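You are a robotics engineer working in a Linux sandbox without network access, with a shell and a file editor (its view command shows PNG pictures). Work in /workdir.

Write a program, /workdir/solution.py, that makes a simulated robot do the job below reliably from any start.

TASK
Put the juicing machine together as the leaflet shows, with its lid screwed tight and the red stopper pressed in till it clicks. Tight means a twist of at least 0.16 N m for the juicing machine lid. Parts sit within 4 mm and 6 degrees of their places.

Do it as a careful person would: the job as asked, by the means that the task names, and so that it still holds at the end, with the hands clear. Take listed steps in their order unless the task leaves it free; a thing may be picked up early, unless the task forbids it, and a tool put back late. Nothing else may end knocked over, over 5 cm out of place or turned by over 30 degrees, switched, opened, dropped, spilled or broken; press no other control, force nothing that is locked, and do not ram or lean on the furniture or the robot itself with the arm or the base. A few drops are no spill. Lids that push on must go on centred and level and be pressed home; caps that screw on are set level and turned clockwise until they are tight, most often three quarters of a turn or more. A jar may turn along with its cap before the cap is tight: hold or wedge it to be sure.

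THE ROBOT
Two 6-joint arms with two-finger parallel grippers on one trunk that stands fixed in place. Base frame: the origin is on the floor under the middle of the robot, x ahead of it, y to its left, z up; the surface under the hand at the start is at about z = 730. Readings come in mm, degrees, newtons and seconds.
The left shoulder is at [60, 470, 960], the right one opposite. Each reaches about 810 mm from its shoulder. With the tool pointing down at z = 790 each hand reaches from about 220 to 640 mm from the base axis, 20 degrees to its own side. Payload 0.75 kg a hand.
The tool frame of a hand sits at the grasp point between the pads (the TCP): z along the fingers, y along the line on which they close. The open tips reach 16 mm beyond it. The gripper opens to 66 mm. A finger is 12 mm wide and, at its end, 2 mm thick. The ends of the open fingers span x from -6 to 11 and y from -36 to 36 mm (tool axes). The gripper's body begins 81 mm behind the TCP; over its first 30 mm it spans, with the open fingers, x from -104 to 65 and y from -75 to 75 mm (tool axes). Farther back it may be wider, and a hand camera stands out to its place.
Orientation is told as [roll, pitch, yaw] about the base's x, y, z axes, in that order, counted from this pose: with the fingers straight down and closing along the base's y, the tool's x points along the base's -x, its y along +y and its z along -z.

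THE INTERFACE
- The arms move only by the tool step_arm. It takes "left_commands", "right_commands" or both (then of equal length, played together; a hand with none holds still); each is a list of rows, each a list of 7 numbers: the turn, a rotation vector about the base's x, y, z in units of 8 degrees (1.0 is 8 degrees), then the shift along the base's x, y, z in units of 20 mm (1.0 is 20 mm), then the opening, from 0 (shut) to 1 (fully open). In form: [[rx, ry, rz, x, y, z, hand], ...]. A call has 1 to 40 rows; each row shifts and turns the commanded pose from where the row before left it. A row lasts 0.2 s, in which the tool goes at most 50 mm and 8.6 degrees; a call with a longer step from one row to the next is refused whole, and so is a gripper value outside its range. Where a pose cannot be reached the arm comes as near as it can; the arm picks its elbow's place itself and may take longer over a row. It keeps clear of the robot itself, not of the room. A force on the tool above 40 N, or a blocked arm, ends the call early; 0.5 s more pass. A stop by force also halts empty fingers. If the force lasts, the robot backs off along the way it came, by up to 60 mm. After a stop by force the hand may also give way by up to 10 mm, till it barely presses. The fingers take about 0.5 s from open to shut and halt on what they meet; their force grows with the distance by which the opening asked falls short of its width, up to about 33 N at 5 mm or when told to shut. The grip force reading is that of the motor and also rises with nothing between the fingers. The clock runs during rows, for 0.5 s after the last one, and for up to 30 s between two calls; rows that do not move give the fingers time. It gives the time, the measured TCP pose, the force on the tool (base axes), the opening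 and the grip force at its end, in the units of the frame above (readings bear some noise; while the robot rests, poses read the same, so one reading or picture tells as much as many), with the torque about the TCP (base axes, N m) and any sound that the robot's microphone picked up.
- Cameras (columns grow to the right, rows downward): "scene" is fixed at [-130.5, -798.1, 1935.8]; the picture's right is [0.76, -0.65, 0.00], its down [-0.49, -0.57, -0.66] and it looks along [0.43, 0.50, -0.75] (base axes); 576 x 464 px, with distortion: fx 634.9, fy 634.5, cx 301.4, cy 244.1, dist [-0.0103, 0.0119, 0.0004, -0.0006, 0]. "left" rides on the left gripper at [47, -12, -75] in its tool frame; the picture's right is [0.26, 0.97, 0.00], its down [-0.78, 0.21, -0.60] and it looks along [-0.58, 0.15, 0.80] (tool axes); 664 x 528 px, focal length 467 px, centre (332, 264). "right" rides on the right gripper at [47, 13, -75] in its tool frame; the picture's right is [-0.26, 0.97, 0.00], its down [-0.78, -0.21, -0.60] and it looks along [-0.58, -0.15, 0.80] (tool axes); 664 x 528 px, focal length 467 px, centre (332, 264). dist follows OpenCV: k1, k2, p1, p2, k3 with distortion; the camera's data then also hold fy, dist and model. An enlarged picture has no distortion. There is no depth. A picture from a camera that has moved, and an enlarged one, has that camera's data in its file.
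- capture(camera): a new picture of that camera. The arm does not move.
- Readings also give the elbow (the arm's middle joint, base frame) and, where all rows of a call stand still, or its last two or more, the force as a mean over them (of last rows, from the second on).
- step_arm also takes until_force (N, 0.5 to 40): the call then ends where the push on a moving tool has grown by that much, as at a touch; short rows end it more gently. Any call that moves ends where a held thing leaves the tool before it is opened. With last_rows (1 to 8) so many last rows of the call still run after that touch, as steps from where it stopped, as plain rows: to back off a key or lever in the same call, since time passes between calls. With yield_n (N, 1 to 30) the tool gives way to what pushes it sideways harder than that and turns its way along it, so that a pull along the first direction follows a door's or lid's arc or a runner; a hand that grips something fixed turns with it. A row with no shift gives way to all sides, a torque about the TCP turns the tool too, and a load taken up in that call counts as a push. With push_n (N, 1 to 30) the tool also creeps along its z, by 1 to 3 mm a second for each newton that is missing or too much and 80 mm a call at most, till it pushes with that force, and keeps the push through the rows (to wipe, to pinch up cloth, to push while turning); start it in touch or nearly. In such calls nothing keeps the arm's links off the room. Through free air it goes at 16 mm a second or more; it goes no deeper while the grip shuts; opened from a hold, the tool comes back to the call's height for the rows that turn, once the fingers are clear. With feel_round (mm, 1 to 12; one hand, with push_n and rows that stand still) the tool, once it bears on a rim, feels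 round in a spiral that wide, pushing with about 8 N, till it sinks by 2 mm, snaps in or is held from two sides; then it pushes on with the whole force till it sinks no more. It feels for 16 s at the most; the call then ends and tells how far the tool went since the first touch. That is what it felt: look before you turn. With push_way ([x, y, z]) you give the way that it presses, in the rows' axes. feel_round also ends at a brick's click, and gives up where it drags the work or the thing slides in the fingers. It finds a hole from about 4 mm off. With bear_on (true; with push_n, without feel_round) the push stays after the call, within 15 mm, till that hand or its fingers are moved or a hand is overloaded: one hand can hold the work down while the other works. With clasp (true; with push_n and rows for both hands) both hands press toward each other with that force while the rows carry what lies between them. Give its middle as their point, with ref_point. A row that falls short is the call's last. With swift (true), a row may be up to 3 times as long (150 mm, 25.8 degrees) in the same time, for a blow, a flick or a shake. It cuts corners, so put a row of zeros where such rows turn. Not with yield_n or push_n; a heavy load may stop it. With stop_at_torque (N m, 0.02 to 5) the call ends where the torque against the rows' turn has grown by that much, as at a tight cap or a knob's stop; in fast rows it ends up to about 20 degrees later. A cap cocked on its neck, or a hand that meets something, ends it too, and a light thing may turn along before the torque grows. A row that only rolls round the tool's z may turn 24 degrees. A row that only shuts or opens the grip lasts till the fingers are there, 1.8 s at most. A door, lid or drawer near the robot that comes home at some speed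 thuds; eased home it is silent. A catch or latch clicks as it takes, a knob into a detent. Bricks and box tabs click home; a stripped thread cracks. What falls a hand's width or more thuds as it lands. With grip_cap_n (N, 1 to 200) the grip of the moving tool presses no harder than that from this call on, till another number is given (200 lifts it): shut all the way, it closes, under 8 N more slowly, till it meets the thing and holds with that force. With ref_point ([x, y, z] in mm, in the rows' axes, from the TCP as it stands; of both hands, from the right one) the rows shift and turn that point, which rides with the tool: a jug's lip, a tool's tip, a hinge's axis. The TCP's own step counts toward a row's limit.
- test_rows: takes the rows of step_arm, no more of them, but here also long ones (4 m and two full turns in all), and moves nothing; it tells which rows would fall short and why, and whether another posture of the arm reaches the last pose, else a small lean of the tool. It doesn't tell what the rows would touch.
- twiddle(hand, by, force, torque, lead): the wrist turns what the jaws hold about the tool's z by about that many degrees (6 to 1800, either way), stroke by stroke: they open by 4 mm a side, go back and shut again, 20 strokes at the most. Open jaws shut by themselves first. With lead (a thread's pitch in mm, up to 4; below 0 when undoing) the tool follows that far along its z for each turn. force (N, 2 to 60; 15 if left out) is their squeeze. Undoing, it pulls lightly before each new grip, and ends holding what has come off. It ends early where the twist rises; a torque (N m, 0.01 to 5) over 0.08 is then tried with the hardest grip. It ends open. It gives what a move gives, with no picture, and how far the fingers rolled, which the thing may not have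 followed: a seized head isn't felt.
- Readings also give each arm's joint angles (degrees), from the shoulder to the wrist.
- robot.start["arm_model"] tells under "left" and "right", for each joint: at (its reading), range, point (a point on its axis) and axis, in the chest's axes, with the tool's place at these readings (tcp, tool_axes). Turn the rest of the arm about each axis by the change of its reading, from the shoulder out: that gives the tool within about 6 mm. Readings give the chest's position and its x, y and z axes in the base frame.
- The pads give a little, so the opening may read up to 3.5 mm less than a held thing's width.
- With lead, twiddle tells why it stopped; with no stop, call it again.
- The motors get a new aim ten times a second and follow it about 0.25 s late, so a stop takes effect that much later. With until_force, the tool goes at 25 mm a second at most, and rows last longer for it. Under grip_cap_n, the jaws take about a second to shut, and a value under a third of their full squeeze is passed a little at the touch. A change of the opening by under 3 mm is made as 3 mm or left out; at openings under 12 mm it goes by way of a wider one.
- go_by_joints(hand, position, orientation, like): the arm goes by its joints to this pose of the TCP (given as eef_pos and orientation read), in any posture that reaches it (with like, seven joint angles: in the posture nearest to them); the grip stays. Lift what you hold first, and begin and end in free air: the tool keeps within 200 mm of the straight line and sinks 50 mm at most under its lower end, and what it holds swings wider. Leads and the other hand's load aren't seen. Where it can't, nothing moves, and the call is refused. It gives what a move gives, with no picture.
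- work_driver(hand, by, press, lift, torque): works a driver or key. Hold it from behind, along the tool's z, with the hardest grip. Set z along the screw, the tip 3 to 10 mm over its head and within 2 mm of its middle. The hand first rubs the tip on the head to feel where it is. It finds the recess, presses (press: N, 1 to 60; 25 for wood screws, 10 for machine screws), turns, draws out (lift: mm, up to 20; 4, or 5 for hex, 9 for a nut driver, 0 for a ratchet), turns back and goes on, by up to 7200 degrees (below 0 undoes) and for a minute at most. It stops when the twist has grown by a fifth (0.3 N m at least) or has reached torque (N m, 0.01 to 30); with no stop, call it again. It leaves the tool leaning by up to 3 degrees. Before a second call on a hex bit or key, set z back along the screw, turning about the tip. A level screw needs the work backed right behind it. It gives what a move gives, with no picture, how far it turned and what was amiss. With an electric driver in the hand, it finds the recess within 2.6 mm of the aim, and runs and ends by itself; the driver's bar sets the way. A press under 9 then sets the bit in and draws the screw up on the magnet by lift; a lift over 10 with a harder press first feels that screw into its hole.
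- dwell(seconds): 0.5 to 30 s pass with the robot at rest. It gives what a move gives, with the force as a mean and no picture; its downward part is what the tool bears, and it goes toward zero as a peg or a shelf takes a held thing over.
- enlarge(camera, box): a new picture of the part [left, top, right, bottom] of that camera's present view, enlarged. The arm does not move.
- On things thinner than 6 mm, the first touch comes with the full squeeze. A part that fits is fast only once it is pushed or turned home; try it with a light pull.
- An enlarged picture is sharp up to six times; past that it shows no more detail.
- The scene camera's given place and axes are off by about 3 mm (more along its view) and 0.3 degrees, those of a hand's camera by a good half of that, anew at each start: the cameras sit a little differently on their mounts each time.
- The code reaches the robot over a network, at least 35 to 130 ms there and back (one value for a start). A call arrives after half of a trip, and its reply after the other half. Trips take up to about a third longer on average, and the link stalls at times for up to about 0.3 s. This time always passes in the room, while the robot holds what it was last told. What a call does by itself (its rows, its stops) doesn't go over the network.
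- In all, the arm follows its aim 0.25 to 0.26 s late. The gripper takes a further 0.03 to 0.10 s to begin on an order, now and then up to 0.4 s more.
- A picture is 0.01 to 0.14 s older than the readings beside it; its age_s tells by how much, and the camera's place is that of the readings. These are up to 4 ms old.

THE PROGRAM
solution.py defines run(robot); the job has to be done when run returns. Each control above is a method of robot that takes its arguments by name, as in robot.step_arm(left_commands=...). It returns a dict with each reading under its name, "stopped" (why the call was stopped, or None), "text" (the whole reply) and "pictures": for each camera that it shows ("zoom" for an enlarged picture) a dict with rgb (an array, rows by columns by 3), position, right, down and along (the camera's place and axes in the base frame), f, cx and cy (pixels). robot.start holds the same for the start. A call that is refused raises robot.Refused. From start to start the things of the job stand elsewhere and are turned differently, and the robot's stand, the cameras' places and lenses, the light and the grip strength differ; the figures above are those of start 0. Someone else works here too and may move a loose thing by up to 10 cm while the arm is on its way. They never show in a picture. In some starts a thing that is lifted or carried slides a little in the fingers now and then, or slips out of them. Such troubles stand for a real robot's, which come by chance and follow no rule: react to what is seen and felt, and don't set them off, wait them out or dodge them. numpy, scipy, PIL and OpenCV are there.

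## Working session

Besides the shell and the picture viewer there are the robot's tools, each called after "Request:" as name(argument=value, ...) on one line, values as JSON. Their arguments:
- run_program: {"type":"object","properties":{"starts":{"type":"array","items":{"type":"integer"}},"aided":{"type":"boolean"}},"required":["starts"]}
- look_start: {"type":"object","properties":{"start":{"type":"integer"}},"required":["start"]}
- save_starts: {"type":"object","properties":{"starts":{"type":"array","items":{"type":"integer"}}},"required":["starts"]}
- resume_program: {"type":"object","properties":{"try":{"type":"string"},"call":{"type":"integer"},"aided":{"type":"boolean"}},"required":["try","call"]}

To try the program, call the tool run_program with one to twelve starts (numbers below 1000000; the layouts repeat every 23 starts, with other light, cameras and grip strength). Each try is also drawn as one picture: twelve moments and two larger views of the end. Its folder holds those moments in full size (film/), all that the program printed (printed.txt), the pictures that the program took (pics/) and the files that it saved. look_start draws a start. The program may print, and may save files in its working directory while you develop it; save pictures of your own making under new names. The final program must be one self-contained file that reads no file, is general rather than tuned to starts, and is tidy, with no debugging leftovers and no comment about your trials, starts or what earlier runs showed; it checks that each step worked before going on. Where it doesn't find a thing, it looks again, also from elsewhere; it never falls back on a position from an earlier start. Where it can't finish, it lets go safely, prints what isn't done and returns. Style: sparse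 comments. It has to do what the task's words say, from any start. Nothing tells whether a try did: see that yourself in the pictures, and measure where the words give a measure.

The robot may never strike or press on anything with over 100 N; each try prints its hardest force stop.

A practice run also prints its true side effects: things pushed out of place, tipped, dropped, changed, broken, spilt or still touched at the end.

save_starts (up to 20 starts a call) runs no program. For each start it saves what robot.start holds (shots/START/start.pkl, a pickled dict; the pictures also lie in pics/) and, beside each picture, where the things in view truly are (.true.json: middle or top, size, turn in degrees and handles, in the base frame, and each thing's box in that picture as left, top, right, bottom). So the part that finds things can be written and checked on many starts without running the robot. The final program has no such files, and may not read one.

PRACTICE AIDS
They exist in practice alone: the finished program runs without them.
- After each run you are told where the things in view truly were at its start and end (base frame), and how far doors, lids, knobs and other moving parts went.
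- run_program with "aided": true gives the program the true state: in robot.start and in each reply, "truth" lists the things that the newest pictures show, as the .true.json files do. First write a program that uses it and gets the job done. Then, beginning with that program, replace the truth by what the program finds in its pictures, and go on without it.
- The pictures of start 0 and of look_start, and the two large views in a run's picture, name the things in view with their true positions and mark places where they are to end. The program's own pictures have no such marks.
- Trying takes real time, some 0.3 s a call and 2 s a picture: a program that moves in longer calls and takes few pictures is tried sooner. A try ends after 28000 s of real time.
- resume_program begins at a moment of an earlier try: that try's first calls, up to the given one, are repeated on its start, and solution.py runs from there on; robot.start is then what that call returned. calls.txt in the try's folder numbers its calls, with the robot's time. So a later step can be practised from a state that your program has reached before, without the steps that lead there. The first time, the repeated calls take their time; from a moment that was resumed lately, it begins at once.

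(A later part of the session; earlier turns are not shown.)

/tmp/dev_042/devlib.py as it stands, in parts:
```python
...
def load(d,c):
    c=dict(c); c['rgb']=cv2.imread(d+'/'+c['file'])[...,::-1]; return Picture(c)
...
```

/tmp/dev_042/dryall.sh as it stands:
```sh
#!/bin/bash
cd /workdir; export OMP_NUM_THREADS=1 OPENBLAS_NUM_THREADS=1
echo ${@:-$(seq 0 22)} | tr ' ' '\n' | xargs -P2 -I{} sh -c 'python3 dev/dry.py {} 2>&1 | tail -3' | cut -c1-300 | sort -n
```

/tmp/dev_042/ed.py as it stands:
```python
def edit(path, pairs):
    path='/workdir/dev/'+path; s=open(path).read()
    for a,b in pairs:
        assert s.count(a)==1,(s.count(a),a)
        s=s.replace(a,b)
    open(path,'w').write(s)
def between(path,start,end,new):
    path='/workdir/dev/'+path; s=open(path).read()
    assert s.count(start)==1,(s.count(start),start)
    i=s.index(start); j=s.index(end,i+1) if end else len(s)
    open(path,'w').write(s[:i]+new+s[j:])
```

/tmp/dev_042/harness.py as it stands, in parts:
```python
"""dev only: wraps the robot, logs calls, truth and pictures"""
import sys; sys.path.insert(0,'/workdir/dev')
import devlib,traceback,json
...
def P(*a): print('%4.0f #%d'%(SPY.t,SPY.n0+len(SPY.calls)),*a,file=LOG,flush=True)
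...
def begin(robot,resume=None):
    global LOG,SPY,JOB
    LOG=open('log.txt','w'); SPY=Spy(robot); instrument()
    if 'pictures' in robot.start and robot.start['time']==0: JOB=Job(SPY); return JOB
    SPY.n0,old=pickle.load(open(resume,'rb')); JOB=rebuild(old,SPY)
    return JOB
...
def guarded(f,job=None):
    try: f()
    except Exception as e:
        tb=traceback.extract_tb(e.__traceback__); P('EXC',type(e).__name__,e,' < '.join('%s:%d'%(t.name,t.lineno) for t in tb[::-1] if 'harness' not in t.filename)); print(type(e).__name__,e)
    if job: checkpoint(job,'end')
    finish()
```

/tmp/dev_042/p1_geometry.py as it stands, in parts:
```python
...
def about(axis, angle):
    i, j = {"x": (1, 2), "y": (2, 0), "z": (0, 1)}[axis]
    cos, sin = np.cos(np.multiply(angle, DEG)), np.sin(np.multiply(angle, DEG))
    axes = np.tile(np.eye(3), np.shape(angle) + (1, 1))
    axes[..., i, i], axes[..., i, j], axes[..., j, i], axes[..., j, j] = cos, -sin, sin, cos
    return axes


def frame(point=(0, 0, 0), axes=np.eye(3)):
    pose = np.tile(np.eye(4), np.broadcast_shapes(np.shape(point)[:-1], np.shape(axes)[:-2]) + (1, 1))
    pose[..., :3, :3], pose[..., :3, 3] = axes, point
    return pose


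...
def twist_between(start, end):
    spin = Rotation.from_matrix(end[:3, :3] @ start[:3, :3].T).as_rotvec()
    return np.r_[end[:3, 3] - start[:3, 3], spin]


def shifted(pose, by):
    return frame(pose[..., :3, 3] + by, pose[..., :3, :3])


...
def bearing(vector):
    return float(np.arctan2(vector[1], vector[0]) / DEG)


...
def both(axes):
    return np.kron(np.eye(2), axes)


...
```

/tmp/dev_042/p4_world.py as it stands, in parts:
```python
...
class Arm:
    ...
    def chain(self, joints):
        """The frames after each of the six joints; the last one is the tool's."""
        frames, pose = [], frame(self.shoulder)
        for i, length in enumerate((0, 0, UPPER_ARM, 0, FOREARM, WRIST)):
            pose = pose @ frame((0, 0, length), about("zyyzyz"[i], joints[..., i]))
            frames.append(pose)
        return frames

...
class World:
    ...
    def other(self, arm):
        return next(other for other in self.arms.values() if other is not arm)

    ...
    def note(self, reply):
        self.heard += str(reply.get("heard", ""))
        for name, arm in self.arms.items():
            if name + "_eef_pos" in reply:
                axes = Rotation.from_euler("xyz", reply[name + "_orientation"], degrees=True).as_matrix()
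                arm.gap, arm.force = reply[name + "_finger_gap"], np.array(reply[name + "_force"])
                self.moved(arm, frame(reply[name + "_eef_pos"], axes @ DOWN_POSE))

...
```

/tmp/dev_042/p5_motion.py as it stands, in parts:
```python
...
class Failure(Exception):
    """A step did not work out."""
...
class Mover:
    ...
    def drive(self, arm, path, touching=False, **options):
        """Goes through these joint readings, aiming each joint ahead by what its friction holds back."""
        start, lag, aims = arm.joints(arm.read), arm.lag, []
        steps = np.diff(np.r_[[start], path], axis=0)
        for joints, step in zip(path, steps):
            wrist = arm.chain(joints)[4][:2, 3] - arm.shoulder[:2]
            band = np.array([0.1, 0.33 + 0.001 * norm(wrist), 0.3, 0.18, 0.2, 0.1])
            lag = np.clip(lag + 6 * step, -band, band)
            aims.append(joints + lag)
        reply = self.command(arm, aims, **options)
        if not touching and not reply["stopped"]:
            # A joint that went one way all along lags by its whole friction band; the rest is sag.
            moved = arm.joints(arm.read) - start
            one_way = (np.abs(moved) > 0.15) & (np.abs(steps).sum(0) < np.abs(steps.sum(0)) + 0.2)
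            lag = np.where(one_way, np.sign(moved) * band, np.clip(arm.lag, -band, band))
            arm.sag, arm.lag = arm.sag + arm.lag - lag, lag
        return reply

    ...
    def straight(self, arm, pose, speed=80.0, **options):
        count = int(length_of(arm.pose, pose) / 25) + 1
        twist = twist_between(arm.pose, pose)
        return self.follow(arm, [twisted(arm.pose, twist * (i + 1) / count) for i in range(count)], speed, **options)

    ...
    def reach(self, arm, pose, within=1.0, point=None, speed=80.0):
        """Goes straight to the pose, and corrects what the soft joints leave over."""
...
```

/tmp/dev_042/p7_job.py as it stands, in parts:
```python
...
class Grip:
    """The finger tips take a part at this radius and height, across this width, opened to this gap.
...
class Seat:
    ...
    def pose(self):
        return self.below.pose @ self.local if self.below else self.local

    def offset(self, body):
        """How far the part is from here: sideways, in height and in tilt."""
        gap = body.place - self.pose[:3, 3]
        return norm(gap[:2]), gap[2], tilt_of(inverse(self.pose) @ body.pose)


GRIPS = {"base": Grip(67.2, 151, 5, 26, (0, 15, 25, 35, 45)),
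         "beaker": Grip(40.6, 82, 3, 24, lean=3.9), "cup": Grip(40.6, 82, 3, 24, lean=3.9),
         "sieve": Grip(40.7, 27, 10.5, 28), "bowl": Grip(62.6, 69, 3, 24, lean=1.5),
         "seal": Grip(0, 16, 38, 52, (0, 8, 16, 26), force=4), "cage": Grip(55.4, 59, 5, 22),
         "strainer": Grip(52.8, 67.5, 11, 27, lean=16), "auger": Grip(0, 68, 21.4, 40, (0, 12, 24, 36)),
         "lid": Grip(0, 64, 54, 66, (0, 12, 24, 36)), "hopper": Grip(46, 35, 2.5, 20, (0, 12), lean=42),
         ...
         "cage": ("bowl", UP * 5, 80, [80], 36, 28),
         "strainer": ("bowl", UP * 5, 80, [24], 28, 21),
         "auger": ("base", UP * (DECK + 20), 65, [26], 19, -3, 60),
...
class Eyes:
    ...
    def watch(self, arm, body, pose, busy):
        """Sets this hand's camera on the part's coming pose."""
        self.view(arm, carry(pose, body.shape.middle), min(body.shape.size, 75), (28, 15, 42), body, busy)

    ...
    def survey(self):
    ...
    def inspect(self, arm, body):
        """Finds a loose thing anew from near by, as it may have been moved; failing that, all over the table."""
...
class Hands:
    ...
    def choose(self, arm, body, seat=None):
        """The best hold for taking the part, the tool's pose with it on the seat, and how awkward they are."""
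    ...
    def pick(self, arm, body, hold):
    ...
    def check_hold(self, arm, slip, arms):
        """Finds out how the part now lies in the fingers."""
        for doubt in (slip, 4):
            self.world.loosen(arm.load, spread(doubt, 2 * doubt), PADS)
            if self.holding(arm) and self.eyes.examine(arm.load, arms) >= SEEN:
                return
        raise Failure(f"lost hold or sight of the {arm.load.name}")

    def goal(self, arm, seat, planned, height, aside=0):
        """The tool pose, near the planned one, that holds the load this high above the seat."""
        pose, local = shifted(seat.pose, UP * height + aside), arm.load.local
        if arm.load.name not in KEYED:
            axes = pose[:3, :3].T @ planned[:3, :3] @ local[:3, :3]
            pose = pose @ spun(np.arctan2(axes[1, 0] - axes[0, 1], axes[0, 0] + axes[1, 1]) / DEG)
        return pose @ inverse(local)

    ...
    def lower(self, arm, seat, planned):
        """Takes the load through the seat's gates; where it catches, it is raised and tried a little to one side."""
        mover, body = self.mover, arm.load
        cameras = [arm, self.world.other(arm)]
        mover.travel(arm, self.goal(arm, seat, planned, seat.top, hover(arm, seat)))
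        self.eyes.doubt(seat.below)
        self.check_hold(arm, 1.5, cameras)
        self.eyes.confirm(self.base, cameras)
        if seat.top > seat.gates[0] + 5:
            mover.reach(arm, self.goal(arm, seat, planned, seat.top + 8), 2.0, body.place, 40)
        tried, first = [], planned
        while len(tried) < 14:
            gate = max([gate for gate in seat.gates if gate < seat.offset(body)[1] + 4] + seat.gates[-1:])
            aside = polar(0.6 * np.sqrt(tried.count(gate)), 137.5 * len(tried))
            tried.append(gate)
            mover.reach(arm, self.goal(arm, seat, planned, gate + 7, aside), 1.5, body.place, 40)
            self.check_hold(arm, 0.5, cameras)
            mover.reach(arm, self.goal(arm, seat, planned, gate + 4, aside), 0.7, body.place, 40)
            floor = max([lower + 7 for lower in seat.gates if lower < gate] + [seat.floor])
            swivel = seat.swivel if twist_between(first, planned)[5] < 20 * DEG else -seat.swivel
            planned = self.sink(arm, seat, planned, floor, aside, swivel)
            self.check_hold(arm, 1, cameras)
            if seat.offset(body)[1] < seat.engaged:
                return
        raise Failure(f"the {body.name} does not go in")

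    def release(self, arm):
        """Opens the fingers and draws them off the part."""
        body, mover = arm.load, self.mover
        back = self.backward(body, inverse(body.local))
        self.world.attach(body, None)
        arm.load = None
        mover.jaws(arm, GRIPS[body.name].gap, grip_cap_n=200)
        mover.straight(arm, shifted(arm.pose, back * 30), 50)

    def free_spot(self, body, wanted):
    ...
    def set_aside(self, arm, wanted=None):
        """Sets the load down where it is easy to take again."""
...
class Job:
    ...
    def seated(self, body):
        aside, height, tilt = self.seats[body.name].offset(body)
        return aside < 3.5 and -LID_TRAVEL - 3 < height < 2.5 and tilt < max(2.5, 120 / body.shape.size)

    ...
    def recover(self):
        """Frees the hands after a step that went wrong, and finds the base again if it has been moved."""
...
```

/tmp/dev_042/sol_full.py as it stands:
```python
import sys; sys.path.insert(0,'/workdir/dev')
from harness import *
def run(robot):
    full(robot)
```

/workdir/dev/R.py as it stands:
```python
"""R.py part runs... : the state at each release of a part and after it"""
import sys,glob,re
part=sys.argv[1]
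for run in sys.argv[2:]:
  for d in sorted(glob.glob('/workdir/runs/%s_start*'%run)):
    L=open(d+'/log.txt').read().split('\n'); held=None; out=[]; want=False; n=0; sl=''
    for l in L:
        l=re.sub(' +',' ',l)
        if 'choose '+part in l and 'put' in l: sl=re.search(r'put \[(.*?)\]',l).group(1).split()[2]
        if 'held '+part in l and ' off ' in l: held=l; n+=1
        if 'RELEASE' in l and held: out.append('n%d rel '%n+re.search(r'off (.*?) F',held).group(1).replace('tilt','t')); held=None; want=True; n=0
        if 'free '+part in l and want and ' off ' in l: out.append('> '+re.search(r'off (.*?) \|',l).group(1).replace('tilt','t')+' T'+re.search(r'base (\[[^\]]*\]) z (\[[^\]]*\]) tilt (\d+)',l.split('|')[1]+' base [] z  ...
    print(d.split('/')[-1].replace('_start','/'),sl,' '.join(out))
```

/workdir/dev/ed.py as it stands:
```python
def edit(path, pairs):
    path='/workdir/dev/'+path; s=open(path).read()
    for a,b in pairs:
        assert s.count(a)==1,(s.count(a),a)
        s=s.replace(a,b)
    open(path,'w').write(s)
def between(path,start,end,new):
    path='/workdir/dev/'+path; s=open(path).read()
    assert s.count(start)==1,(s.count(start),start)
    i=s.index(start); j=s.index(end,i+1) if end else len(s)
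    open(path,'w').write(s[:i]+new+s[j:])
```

View /tmp/a.png

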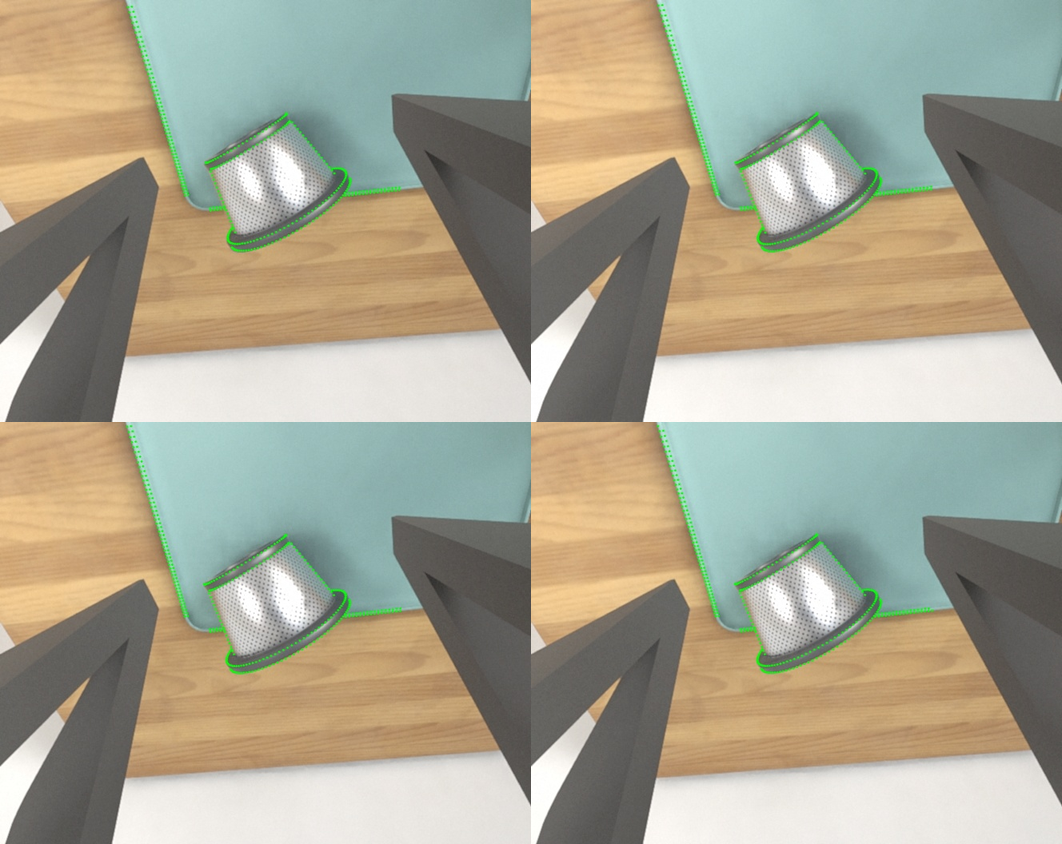

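```bash
cd /workdir; for d in runs/04[12]_start*; do sed -n '/INSTALL strainer/,/RELEASE/p' $d/log.txt | awk -v n=${d##*/} 'BEGIN{printf "%s ",n} /choose/{printf "c%s ",$6} /jaws 0/{printf "gap %s F %s tilts:",$6,$7} /held/{printf " %s",$(NF-2)} /RELEASE/{exit} END{print ""}'; done; for p in cup beaker sieve bowl cage auger lid hopper pusher; do echo -n "$p: "; for d in runs/042_start*; do grep -m1 "held $p" $d/log.txt | awk '{printf "%s ",$(NF-2)}'; done; echo; done; sed -n '/INSTALL cage/,/INSTALL strainer/p' runs/042_start0/log.txt | grep -E "held|SAY|refind|jaws 0" | sed 's/  */ /g' | cut -c1-170 | head -8
```

```text
041_start1 
041_start13 c14.3 gap 10.0 F 32.8 tilts: 5 1 0 1
041_start16 c14.2 gap 11.3 F 33.1 tilts: 2 2 0 1
041_start2 c14.5 gap 10.4 F 30.6 tilts: 7 1 1 1
041_start3 c14.1 gap 11.4 F 31.4 tilts: 7
041_start4 c14.5 gap 11.3 F 33.8 tilts: 1 2 1 0
041_start6 c14.5 gap 10.0 F 25.6 tilts: 1 3 0 1
041_start7 c15.1 gap 11.5 F 32.6 tilts: 3 6 0 1
041_start8 c14.3 gap 11.2 F 32.8 tilts: 1 3 1 2
041_start9 c14.9 gap 11.3 F 33.5 tilts: 2 4 0 0
042_start0 c14.1 gap 11.0 F 33.2 tilts: 11 measured next_part:697
042_start1 c14.7 gap 11.4 F 29.0 tilts: 8 7 1 1
042_start10 c14.7 gap 10.2 F 32.7 tilts: 2 1 0 1
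042_start11 c14.2 gap 11.3 F 33.1 tilts: 8 3 1 1
042_start12 c14.5 gap 11.6 F 26.9 tilts: 7 6 1 1
042_start14 c14.3 gap 11.5 F 27.8 tilts: 3 0 1 1
042_start17 c14.4 gap 10.1 F 26.3 tilts: 2 1 0 1
042_start4 c14.6 gap 10.0 F 33.2 tilts: 2 0 0 1
042_start5 c14.6 gap 11.3 F 27.1 tilts: 10 1 2 3
042_start7 c15.3 gap 9.8 F 33.0 tilts: 1 3 0 1
cup: 2 1 0 0 0 0 1 0 1 0 
beaker: 1 1 0 2 1 1 2 1 1 0 
sieve: 2 5 3 4 3 2 3 2 4 2 
bowl: 2 2 2 2 2 2 3 2 2 2 
cage: 0 0 0 1 1 0 0 1 1 0 
auger: 1 0 1 1 1 0 1 0 
lid: 1 1 0 0 0 0 0 0 
hopper: 3 2 2 1 1 2 0 1 
pusher: 1 0 0 0 1 0 0 1 
 375 #337 refind cage True [ 606. -255.7 734.9] tilt 0 | true [601.0, -253.0, 766.0] 0
 384 #346 SAY setback: the cage is not where it was approach:264 < pick:271 < bring:584 < install:638 < next_part:697 < persist:691
 389 #349 refind cage True [ 517.1 -260.7 734.9] tilt 0 | true [512.0, -258.0, 766.0] 0
 400 #361 jaws 0 -> 4.0 32.5
 402 #364 held cage 0.68 in base [ 153.5 -212.1] z 34.9 F [ 0.5 -0.4 -2.5] | true in base [ 157. -211.3] z [35. 97.] tilt 0 yaw 4
 405 #365 !! step_arm stopped in row 6 (right hand): the held thing left the tool; the commanded pose is now the measured one []
 405 #365 SAY setback: the right arm was stopped in row 6 (right hand): the held thing left the tool; the commanded pose is now the measured one check:229 < travel:224 < 
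 412 #371 refind cage True [ 502.1 -201.2 735.9] tilt 2 | true [498.0, -200.0, 769.0] 3
```

```bash
cd /workdir; sed -n '/SAY setback: the base/,/INSTALL beaker/p' runs/042_start4/log.txt | grep -E "held|SAY|refind|free cup|PULL|RELEASE|nudge|REVIEW" | sed 's/  */ /g' | cut -c1-160 | head -24;  for p in cup beaker sieve bowl; do python3 dev/R.py $p 042 | cut -d' ' -f3- | cut -c1-130; done
```

```text
 128 #91 SAY setback: the base is not where it was confirm:126 < bring:583 < install:638 < next_part:697 < persist:691
 132 #93 refind base True [412.9 -5.7 730. ] tilt 0 | true [382.0, -6.0, 823.0] 0
 132 #93 REVIEW
 132 #93 PULL_BASE right
 166 #122 refind cup True [ 513.5 -431.3 735. ] tilt 0 | true [523.0, -427.0, 782.0] 0
 172 #127 free cup 0.62 in base [ 65.6 -413.7] z 4.8 | true in base [ 65.4 -415.5] z [ 5. 100.] tilt 0 yaw -12
 176 #131 free cup 0.60 in base [ 65.5 -413.7] z 4.9 | true in base [ 65.4 -415.5] z [ 5. 100.] tilt 0 yaw -12
 184 #138 held cup 0.68 in base [ 63.9 -414.9] z 34.8 F [ 1. -1.5 -2.7] | true in base [ 63.2 -416. ] z [ 34. 130.] tilt 0 yaw -9
 198 #143 held cup 0.64 in base [-111. 61.1] z 33.7 off 13.4 z 22.8 tilt 0.4 F [-0.2 0.1 -0.1] | true in base [-109.7 59.3] z [ 32. 128.] tilt 1 yaw -163
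 202 #148 held cup 0.64 in base [-102.6 70.6] z 20.8 off 1.3 z 9.8 tilt 0.6 F [-2.1 -6.8 -1.5] | true in base [-101.6 68.8] z [ 19. 116.] tilt 1 yaw -163
 208 #153 nudge right z 107.9 [ 2. -0.8 3.1] [ 0.3 0.3 -0.4] [0.1 3.1 4.6]
 209 #154 nudge right z 106.5 [ 2.3 -2.1 -1.4] [-0.2 0.1 -0.5] [0.8 5.4 7.6]
 210 #155 nudge right z 106.5 [ 2.2 -2.1 -4.4] [-0.3 0.1 -0.5] [ 0.9 4.1 12.1]
 211 #156 nudge right z 106.4 [ 2.4 -2. -7.3] [-1.1 0.2 -0.4] [-1.1 -0.8 10.4]
 212 #160 held cup 0.55 in base [-104.7 70.2] z 14.5 off 4.9 z 3.5 tilt 3.5 F [1.1 0.7 2.1] | true in base [-102.6 69. ] z [ 10. 112.] tilt 4 yaw -163
 212 #160 RELEASE right
 217 #165 free cup 0.75 in base [-104.6 69.5] z 14.3 off 5.9 z 3.3 tilt 4.1 | true in base [-102.6 69. ] z [ 10. 112.] tilt 4 yaw -163
 217 #165 SAY setback: the cup is not seated install:643 < next_part:697 < persist:691
 229 #170 free cup 0.65 in base [-104.3 69.4] z 14.2 off 6.0 z 3.2 tilt 4.2 | true in base [-102.6 69. ] z [ 10. 112.] tilt 4 yaw -163
 233 #174 free cup 0.72 in base [-104.4 69.3] z 14.1 off 6.1 z 3.1 tilt 4.2 | true in base [-102.6 69. ] z [ 10. 112.] tilt 4 yaw -163
 239 #179 held cup 0.70 in base [-108. 72.4] z 43.1 off 5.1 z 32.1 tilt 4.8 F [-0.6 0.4 -3.6] | true in base [-107.3 71.1] z [ 38. 141.] tilt 5 yaw -157
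 252 #184 held cup 0.67 in base [-114.2 61.3] z 38.2 off 15.7 z 27.3 tilt 0.4 F [ 0.2 0.8 -0.3] | true in base [-112.7 59.9] z [ 36. 133.] tilt 1 yaw 71
 256 #190 held cup 0.64 in base [-101.6 71.6] z 22.4 off 0.8 z 11.4 tilt 0.6 F [ 1.9 7.9 -0.4] | true in base [-100.4 69.6] z [ 21. 117.] tilt 0 yaw 70
 263 #195 nudge right z 109.4 [ 0.2 -1. -0.7] [-0.2 -0.1 0.2] [-0.5 -0.2 1.6]
n3 rel 0.4 z 0.5 t 0.2 > 0.2 z -0.0 t 0.6 T[-102. 70.8][11. 106.]0
n3 rel 1.2 z 0.9 t 0.6 > 0.9 z 0.7 t 0.4 T[-101.3 70.8][11. 106.]0
n5 rel 1.7 z 3.7 t 0.2 > 2.7 z -0.1 t 0.5 T[-102.5 71.9][11. 106.]0
n3 rel 1.5 z 3.0 t 0.6 > 0.4 z -0.1 t 0.6 T[-103. 71.8][11. 106.]0
n3 rel 3.0 z 2.5 t 0.8 > 0.8 z 0.3 t 0.1 T[-101.3 71.8][11. 106.]0
n3 rel 1.7 z 0.1 t 1.0 > 1.7 z -0.8 t 0.5 T[-101.7 71.6][11. 106.]0
n3 rel 3.1 z 1.7 t 0.6 > 2.0 z 0.1 t 0.5 T[-101.6 73.1][11. 106.]0
n3 rel 4.9 z 3.5 t 3.5 > 5.9 z 3.3 t 4.1 T[-102.6 69. ][10. 112.]4 n4 rel 2.4 z 3.0 t 0.6 > 1.4 z 0.7 t 0.6 T[-103.1 71.2][11. 106
n3 rel 0.7 z 2.7 t 0.3 > 1.3 z 0.1 t 0.6 T[-101.8 73.7][11. 106.]0
n3 rel 2.2 z 0.1 t 0.1 > 1.7 z 0.2 t 0.1 T[-100.8 73.8][11. 106.]0
n3 rel 1.0 z 1.0 t 0.2 > 1.3 z 0.7 t 0.8 T[-101.1 -71.3][11. 106.]0
n3 rel 1.3 z 0.2 t 0.4 > 1.6 z 0.3 t 0.7 T[-100.8 -72.4][11. 106.]0
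n3 rel 2.2 z 0.6 t 0.8 > 2.3 z 0.1 t 0.4 T[-102.9 -70.6][11. 106.]0
n3 rel 0.7 z 0.2 t 0.5 > 1.4 z 0.1 t 0.9 T[-102.1 -71.3][11. 106.]0
n3 rel 0.9 z 1.1 t 0.4 > 0.6 z 0.9 t 0.4 T[-101.8 -72.5][11. 106.]0
n3 rel 3.2 z 1.5 t 1.0 > 2.5 z 0.9 t 0.7 T[-100.7 -71.8][11. 106.]0
n3 rel 3.5 z 1.6 t 0.7 > 3.2 z 0.7 t 0.6 T[-102.4 -69.7][11. 106.]0
n3 rel 1.3 z 1.2 t 1.2 > 1.6 z 0.1 t 0.4 T[-101.7 -71.2][11. 106.]0
n3 rel 1.8 z -0.5 t 0.6 > 2.3 z -0.7 t 0.4 T[-101.8 -69.7][11. 106.]0
n3 rel 0.8 z 0.9 t 0.4 > 0.6 z 0.5 t 0.4 T[-102.7 -70.7][11. 106.]0
n3 rel 0.6 z 0.2 t 0.7 > 0.7 z 0.4 t 0.2 T[-101. -72.3][80. 111.]0
n3 rel 0.5 z 0.2 t 0.5 > 0.9 z 0.2 t 0.3 T[-100.8 -71.4][80. 111.]0
n3 rel 1.1 z 0.1 t 0.7 > 0.8 z -0.2 t 0.1 T[-101.8 -69.7][80. 111.]0
n3 rel 1.4 z 0.3 t 0.7 > 1.2 z -0.1 t 0.5 T[-102.1 -70.3][80. 111.]0
n3 rel 1.3 z 0.3 t 0.4 > 1.1 z 0.1 t 0.2 T[-99.9 -70.4][80. 111.]0
n3 rel 2.5 z 1.7 t 1.9 > 0.9 z -0.4 t 0.4 T[-99.6 -70.8][80. 111.]0
n3 rel 0.8 z -0.3 t 0.2 > 1.3 z -0.0 t 0.3 T[-101.6 -68.5][80. 111.]0
n3 rel 1.0 z 0.1 t 0.0 > 0.5 z 0.2 t 0.2 T[-101.5 -70.2][80. 111.]0
n5 rel 1.9 z 0.2 t 0.3 > 1.7 z 0.4 t 0.3 T[-101.8 -69.7][80. 111.]0
n3 rel 1.1 z 0.4 t 0.6 > 1.0 z 0.3 t 0.6 T[-101.8 -69.7][80. 111.]0
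n3 rel 1.0 z 10.9 t 1.3 > 1.0 z -0.3 t 0.5 T[-16.5 0.7][140. 225.]0
n3 rel 0.3 z 0.7 t 0.2 > 0.2 z 0.2 t 0.4 T[-16.5 0.1][140. 225.]0
n5 rel 0.7 z 0.7 t 0.3 > 0.8 z 0.2 t 0.5 T[-16.4 0.2][140. 225.]0
n3 rel 0.6 z 2.1 t 0.9 > 0.3 z 0.3 t 0.5 T[-16.5 -0.3][140. 225.]0
n5 rel 0.4 z 0.6 t 0.1 > 0.5 z 0.1 t 0.2 T[-15.5 0.2][140. 225.]0
n3 rel 0.6 z 0.7 t 0.1 > 0.9 z -0.1 t 0.5 T[-16.4 0.5][140. 225.]0
n3 rel 0.9 z 9.8 t 0.8 > 0.7 z 0.0 t 0.8 T[-16.3 1.1][140. 225.]0
n3 rel 0.7 z 1.9 t 0.9 > 1.1 z 0.2 t 0.5 T[-16.9 0.7][140. 225.]0
n5 rel 0.4 z 0.7 t 0.2 > 0.3 z 0.4 t 0.2 T[-15.6 1.5][140. 225.]0
n3 rel 0.5 z 1.0 t 0.3 > 0.2 z -0.2 t 0.4 T[-17.4 -0.6][140. 225.]0
```

```bash
cd /workdir; python3 - <<'EOF'
import sys; sys.path.insert(0,'/workdir/dev')
from ed import *
edit('p5_motion.py',[('''        if not touching and not reply["stopped"]:
''','''        held_up = touching and arm.read[2, 3] > arm.chain(path[-1])[5][2, 3] + 0.5
        if not held_up and not reply["stopped"]:
''')])
edit('p7_job.py',[('''            self.check_hold(arm, 1, cameras)
            if seat.offset(body)[1] < seat.engaged:
                return
        raise Failure(f"the {body.name} does not go in")
''','''            self.check_hold(arm, 1, cameras)
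            if seat.offset(body)[1] < seat.engaged and self.centred(arm, seat, planned):
                return
        raise Failure(f"the {body.name} does not go in")

    def centred(self, arm, seat, planned):
        """Whether the load may be let go. One that has to drop the last bit is lined up once more."""
        for _ in range(3):
            if seat.floor < 15 or seat.offset(arm.load)[0] < 1.5:
                break
            self.mover.reach(arm, self.goal(arm, seat, planned, seat.floor + 1), 0.7, arm.load.place, 40)
            self.check_hold(arm, 0.5, [arm, self.world.other(arm)])
        return seat.offset(arm.load)[0] < 4
'''),
("tilt < max(2.5, 120 / body.shape.size)","tilt < max(4, 120 / body.shape.size)")])
EOF
cat > dev/e1.py <<'EOF'
import sys; sys.path.insert(0,'/workdir/dev')
from harness import *
import harness
def run(robot):
    job=begin(robot); harness.SAVE=False
    def go():
        job.eyes.survey(); w=job.world; arm=w.arms['right']; b=w.things['strainer']; h=job.hands; other=w.other(arm)
        combos=[(16,67.5,200),(10,67.5,200),(22,67.5,200),(16,63,200),(16,71,200),(22,62,200),(28,66,200),(16,67.5,15),(10,71,200)]
        rng=np.random.default_rng(int(robot.start['left_eef_pos'][0]*10))
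        for n in range(2):
          for i in rng.permutation(len(combos)):
            lean,height,force=combos[i]
            radius=52.8+(height-67.5)*np.tan(lean*DEG)
            GRIPS['strainer']=Grip(radius,height,11,27,(24,),lean=lean,force=force)
            def trial():
                job.eyes.inspect(arm,b); hold,_,c=h.choose(arm,b)
                job.eyes.watch(other,b,shifted(b.pose,UP*30),[b.pose@hold,shifted(b.pose@hold,UP*100)]) if 0 else None
                h.pick(arm,b,hold); gap=arm.gap
                rel=lambda:(twist_between(frame(),hold@b.local)/np.r_[1,1,1,DEG,DEG,DEG])
                a=bearing(hold[:3,3]); R=both(about('z',-a)); r1=R@rel()
                job.mover.straight(arm,shifted(arm.pose,UP*90),100); job.mover.straight(arm,shifted(arm.pose,(-60,0,-60)),100); w.note(harness.SPY.dwell(seconds=5))
                h.check_hold(arm,2,[arm]); r2=R@rel()
                P('RESULT',combos[i],'gap',gap,arm.gap,r1[3:5].round(1),r2[3:5].round(1),r2[:3].round(1))
                h.set_aside(arm,(430,-330))
            try: job.recover(); trial()
            except Failure as e: P('RESULT',combos[i],'FAIL',e)
    guarded(go,job)
EOF
cp dev/e1.py solution.py
```

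```text
(no output)
```

Request:
run_program(starts=[11,5], aided=true)

```text
start 11: the program ran to its end; ended at 851 s after 589 calls; force stops 0; side effects: none; picture: runs/043_start11/film.png
truly, at the start (base frame, mm): juicing machine base middle [508.0, 33.0, 823.0], turned -90.0 degrees; pulp cup middle [435.0, -379.0, 782.0], turned -100.0 degrees; juice beaker middle [520.0, -165.0, 782.0], turned -90.0 degrees; froth sieve middle [435.0, -265.0, 750.0], turned -90.0 degrees; juicing bowl middle [619.0, 430.0, 777.0], turned -90.0 degrees; shaft seal middle [420.0, -155.0, 744.0], turned -90.0 degrees; wiper cage middle [645.0, -190.0, 766.0], turned -90.0 degrees; strainer basket middle [647.0, -380.0, 772.0], turned -28.0 degrees; juicing auger middle [523.0, 275.0, 775.0], turned -90.0 degrees; feed hopper middle [648.0, 275.0, 757.0], turned -90.0 degrees; food pusher middle [257.0, 220.0, 775.0], turned -54.0 degrees; juicing machine lid middle [453.0, 438.0, 775.0], turned -90.0 degrees; spout stopper middle [260.0, -190.0, 741.0], turned -121.0 degrees; juicing machine fittings tray middle [545.0, -265.0, 734.0], turned -90.0 degrees
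truly, at the end (base frame, mm): juicing machine base middle [508.0, 33.0, 823.0], turned -90.0 degrees; pulp cup middle [424.0, -377.0, 782.0], turned -87.0 degrees; juice beaker middle [520.0, -165.0, 782.0], turned -90.0 degrees; froth sieve middle [436.0, -265.0, 750.0], turned -90.0 degrees; juicing bowl middle [619.0, 430.0, 777.0], turned -90.0 degrees; shaft seal middle [420.0, -155.0, 744.0], turned -90.0 degrees; wiper cage middle [645.0, -190.0, 766.0], turned -90.0 degrees; strainer basket middle [562.0, -329.0, 772.0], turned -20.0 degrees; juicing auger middle [523.0, 275.0, 775.0], turned -90.0 degrees; feed hopper middle [648.0, 275.0, 757.0], turned -90.0 degrees; food pusher middle [257.0, 220.0, 775.0], turned -54.0 degrees; juicing machine lid middle [453.0, 438.0, 775.0], turned -90.0 degrees; juicing machine fittings tray middle [546.0, -265.0, 734.0], turned -90.0 degrees

start 5: the program ran to its end; ended at 820 s after 547 calls; force stops 0; side effects: none; picture: runs/043_start5/film.png
truly, at the start (base frame, mm): juicing machine base middle [503.0, 58.0, 823.0], turned -90.0 degrees; pulp cup middle [520.0, -365.0, 782.0], turned -90.0 degrees; juice beaker middle [520.0, -165.0, 782.0], turned -90.0 degrees; froth sieve middle [401.0, -317.0, 750.0], turned -71.0 degrees; juicing bowl middle [618.0, 463.0, 777.0], turned -96.0 degrees; shaft seal middle [544.0, -287.0, 744.0], turned -76.0 degrees; wiper cage middle [645.0, -190.0, 766.0], turned -90.0 degrees; strainer basket middle [645.0, -340.0, 772.0], turned -90.0 degrees; juicing auger middle [506.0, 318.0, 775.0], turned -96.0 degrees; feed hopper middle [631.0, 305.0, 757.0], turned -96.0 degrees; food pusher middle [406.0, 349.0, 780.0], turned -96.0 degrees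; juicing machine lid middle [454.0, 488.0, 775.0], turned -96.0 degrees; spout stopper middle [302.0, -183.0, 741.0], turned 169.0 degrees; juicing machine fittings tray middle [545.0, -265.0, 734.0], turned -90.0 degrees; juicing machine parts tray middle [538.0, 405.0, 734.0], turned -96.0 degrees
truly, at the end (base frame, mm): juicing machine base middle [503.0, 58.0, 823.0], turned -90.0 degrees; pulp cup middle [506.0, -367.0, 790.0], turned -88.0 degrees; juice beaker middle [520.0, -165.0, 782.0], turned -90.0 degrees; froth sieve middle [401.0, -317.0, 750.0], turned -71.0 degrees; juicing bowl middle [618.0, 463.0, 777.0], turned -96.0 degrees; shaft seal middle [544.0, -287.0, 744.0], turned -76.0 degrees; wiper cage middle [645.0, -190.0, 766.0], turned -90.0 degrees; strainer basket middle [273.0, -375.0, 767.0], turned 88.0 degrees; juicing auger middle [506.0, 318.0, 775.0], turned -96.0 degrees; feed hopper middle [631.0, 305.0, 757.0], turned -96.0 degrees; food pusher middle [406.0, 349.0, 780.0], turned -96.0 degrees; juicing machine lid middle [454.0, 488.0, 775.0], turned -96.0 degrees; spout stopper middle [302.0, -183.0, 741.0], turned 169.0 degrees; juicing machine fittings tray middle [545.0, -265.0, 734.0], turned -90.0 degrees
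```

```bash
cd /workdir; grep -h -E "RESULT|EXC" runs/043_start*/log.txt | sed 's/.*RESULT//;s/  */ /g' | sort | cut -c1-120
```

```text
 (10, 67.5, 200) gap 10.0 10.0 [ 0.2 -6.9] [ 0. -7.4] [ 9.9 -1.4 -4.8]
 (10, 67.5, 200) gap 10.0 10.0 [-0.3 -7.3] [-0.3 -7.9] [10.4 -0.9 -7.1]
 (10, 67.5, 200) gap 10.3 11.1 [1.1 0.8] [4.8 7.2] [-8.7 4.4 8.1]
 (10, 67.5, 200) gap 11.6 12.0 [-1. 1.3] [-3.5 6.2] [-6.9 -0.4 6.5]
 (10, 71, 200) FAIL the strainer is not where it was
 (10, 71, 200) gap 11.1 11.1 [ 4.8 -13.2] [ 4.9 -14. ] [18.6 2.6 -7.6]
 (10, 71, 200) gap 11.1 11.1 [-0.3 0.8] [-0.2 1.6] [-1.3 -1.8 0.6]
 (10, 71, 200) gap 11.3 11.3 [-0.7 -3.6] [-0.7 -4. ] [ 5.5 3.6 -3.1]
 (16, 63, 200) gap 10.0 10.0 [ 0.1 -8.9] [-0.2 -9.3] [13.8 0.2 -5.3]
 (16, 63, 200) gap 8.1 8.1 [ 3.1 -7. ] [ 4.6 -14.5] [20.9 2.2 -8.3]
 (16, 63, 200) gap 8.6 8.6 [ 1.6 -13.9] [ 1.7 -14. ] [20.2 -1.5 -8.7]
 (16, 63, 200) gap 9.9 9.9 [ 0.7 -8.9] [ 1.7 -5.8] [ 9.3 3. -3.1]
 (16, 67.5, 15) gap 10.7 10.7 [ 2.4 -10.2] [ 2.2 -10.8] [14.6 1.1 -8.3]
 (16, 67.5, 15) gap 11.1 11.1 [ 6. -22.2] [ 6.1 -22.6] [ 32. 9.6 -13.1]
 (16, 67.5, 15) gap 11.4 11.4 [ 1.1 -0.7] [-0.3 -5.3] [ 6.8 -1.7 -1.7]
 (16, 67.5, 15) gap 11.6 11.6 [ 2.2 -9.1] [ 2.3 -9.8] [12.6 4.3 -7.6]
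 (16, 67.5, 200) gap 10.7 10.7 [ 2.4 -11.6] [ 2.4 -12.2] [16.5 -0.9 -7.4]
 (16, 67.5, 200) gap 11.3 11.4 [0.9 0.8] [2.8 3.5] [-4.9 0.6 2.7]
 (16, 67.5, 200) gap 9.7 9.7 [ 0.3 -3.4] [ 0.4 -3.6] [ 5.2 2.3 -1.7]
 (16, 67.5, 200) gap 9.7 9.7 [ 1. -3.4] [ 1.1 -3.6] [ 5.7 -4.1 -2.2]
 (16, 71, 200) gap 10.0 10.0 [-1.6 -1.6] [-2. -1.5] [ 2.6 0.7 -1. ]
 (16, 71, 200) gap 10.8 10.8 [-0.5 2.8] [-6.7 10.3] [-10.9 -4.7 11.3]
 (16, 71, 200) gap 11.1 11.1 [-0.1 -0.1] [-0.8 2.4] [-3.5 -4.1 1.7]
 (16, 71, 200) gap 11.1 11.1 [-1.5 -1.4] [-1.4 -1.6] [ 2.3 -0.4 0.1]
 (22, 62, 200) gap 7.8 7.8 [-0.7 -7. ] [-0.7 -6.6] [11.5 6.2 -4.1]
 (22, 62, 200) gap 8.4 8.4 [ 0.8 -7.2] [ 1. -7.4] [11.7 -2. -4.5]
 (22, 62, 200) gap 8.7 8.8 [ 1.7 -7.4] [ 1.2 -4.2] [ 6.7 -3.2 -2.9]
 (22, 62, 200) gap 9.2 9.2 [ 1.1 -10.2] [ 1.3 -10.5] [15.3 0.7 -7. ]
 (22, 67.5, 200) gap 10.0 10.0 [-0.5 0.3] [-0.8 0.5] [ 0.8 -0.6 0.7]
 (22, 67.5, 200) gap 10.3 10.3 [-1.9 -7.4] [-1.9 -7.7] [11.3 -1.1 -5.3]
 (22, 67.5, 200) gap 11.1 11.1 [ 0.1 -0.3] [ 0.1 -0.7] [ 1.4 -1. -1.1]
 (22, 67.5, 200) gap 11.4 11.4 [-1.5 -2.8] [1.4 4.3] [-4.9 -1.2 3.7]
 (28, 66, 200) gap 10.9 10.9 [1.7 1.4] [1.5 2.7] [-2.3 -1.6 4. ]
 (28, 66, 200) gap 11.1 11.1 [-0.3 -0.4] [-0.4 -0.5] [ 0.8 -0. -1.2]
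 (28, 66, 200) gap 9.2 9.2 [-1.2 -2.1] [-1.1 -2.2] [ 4.9 -6.5 -0.1]
 (28, 66, 200) gap 9.8 9.8 [-0.3 -1.3] [-0.2 -1.6] [ 4.1 4.8 -0.8]
```

```bash
cd /workdir; python3 - <<'EOF'
import sys; sys.path.insert(0,'/workdir/dev')
from ed import *
edit('p7_job.py',[('Grip(52.8, 67.5, 11, 27, lean=16)','Grip(52.6, 67, 10.5, 27, lean=28)'),
('"strainer": ("bowl", UP * 5, 80, [24], 28, 21)','"strainer": ("bowl", UP * 5, 80, [30], 34, 26)')])
EOF
dev/dryall.sh 1 5 12 3; cp dev/sol_full.py solution.py
```

```text
1 base [380.  24.] t 649 cpu 31 move seal 267,-129>285,0; move seal 285,0>300,345
3 base [373. -44.] t 561 cpu 21 r seal 17 @252,-454
5 base [372.  41.] t 606 cpu 22 move seal 544,-287>285,0; move seal 285,0>285,345
12 base [371.  44.] t 586 cpu 22 move seal 271,-120>285,0; move seal 285,0>285,345
```

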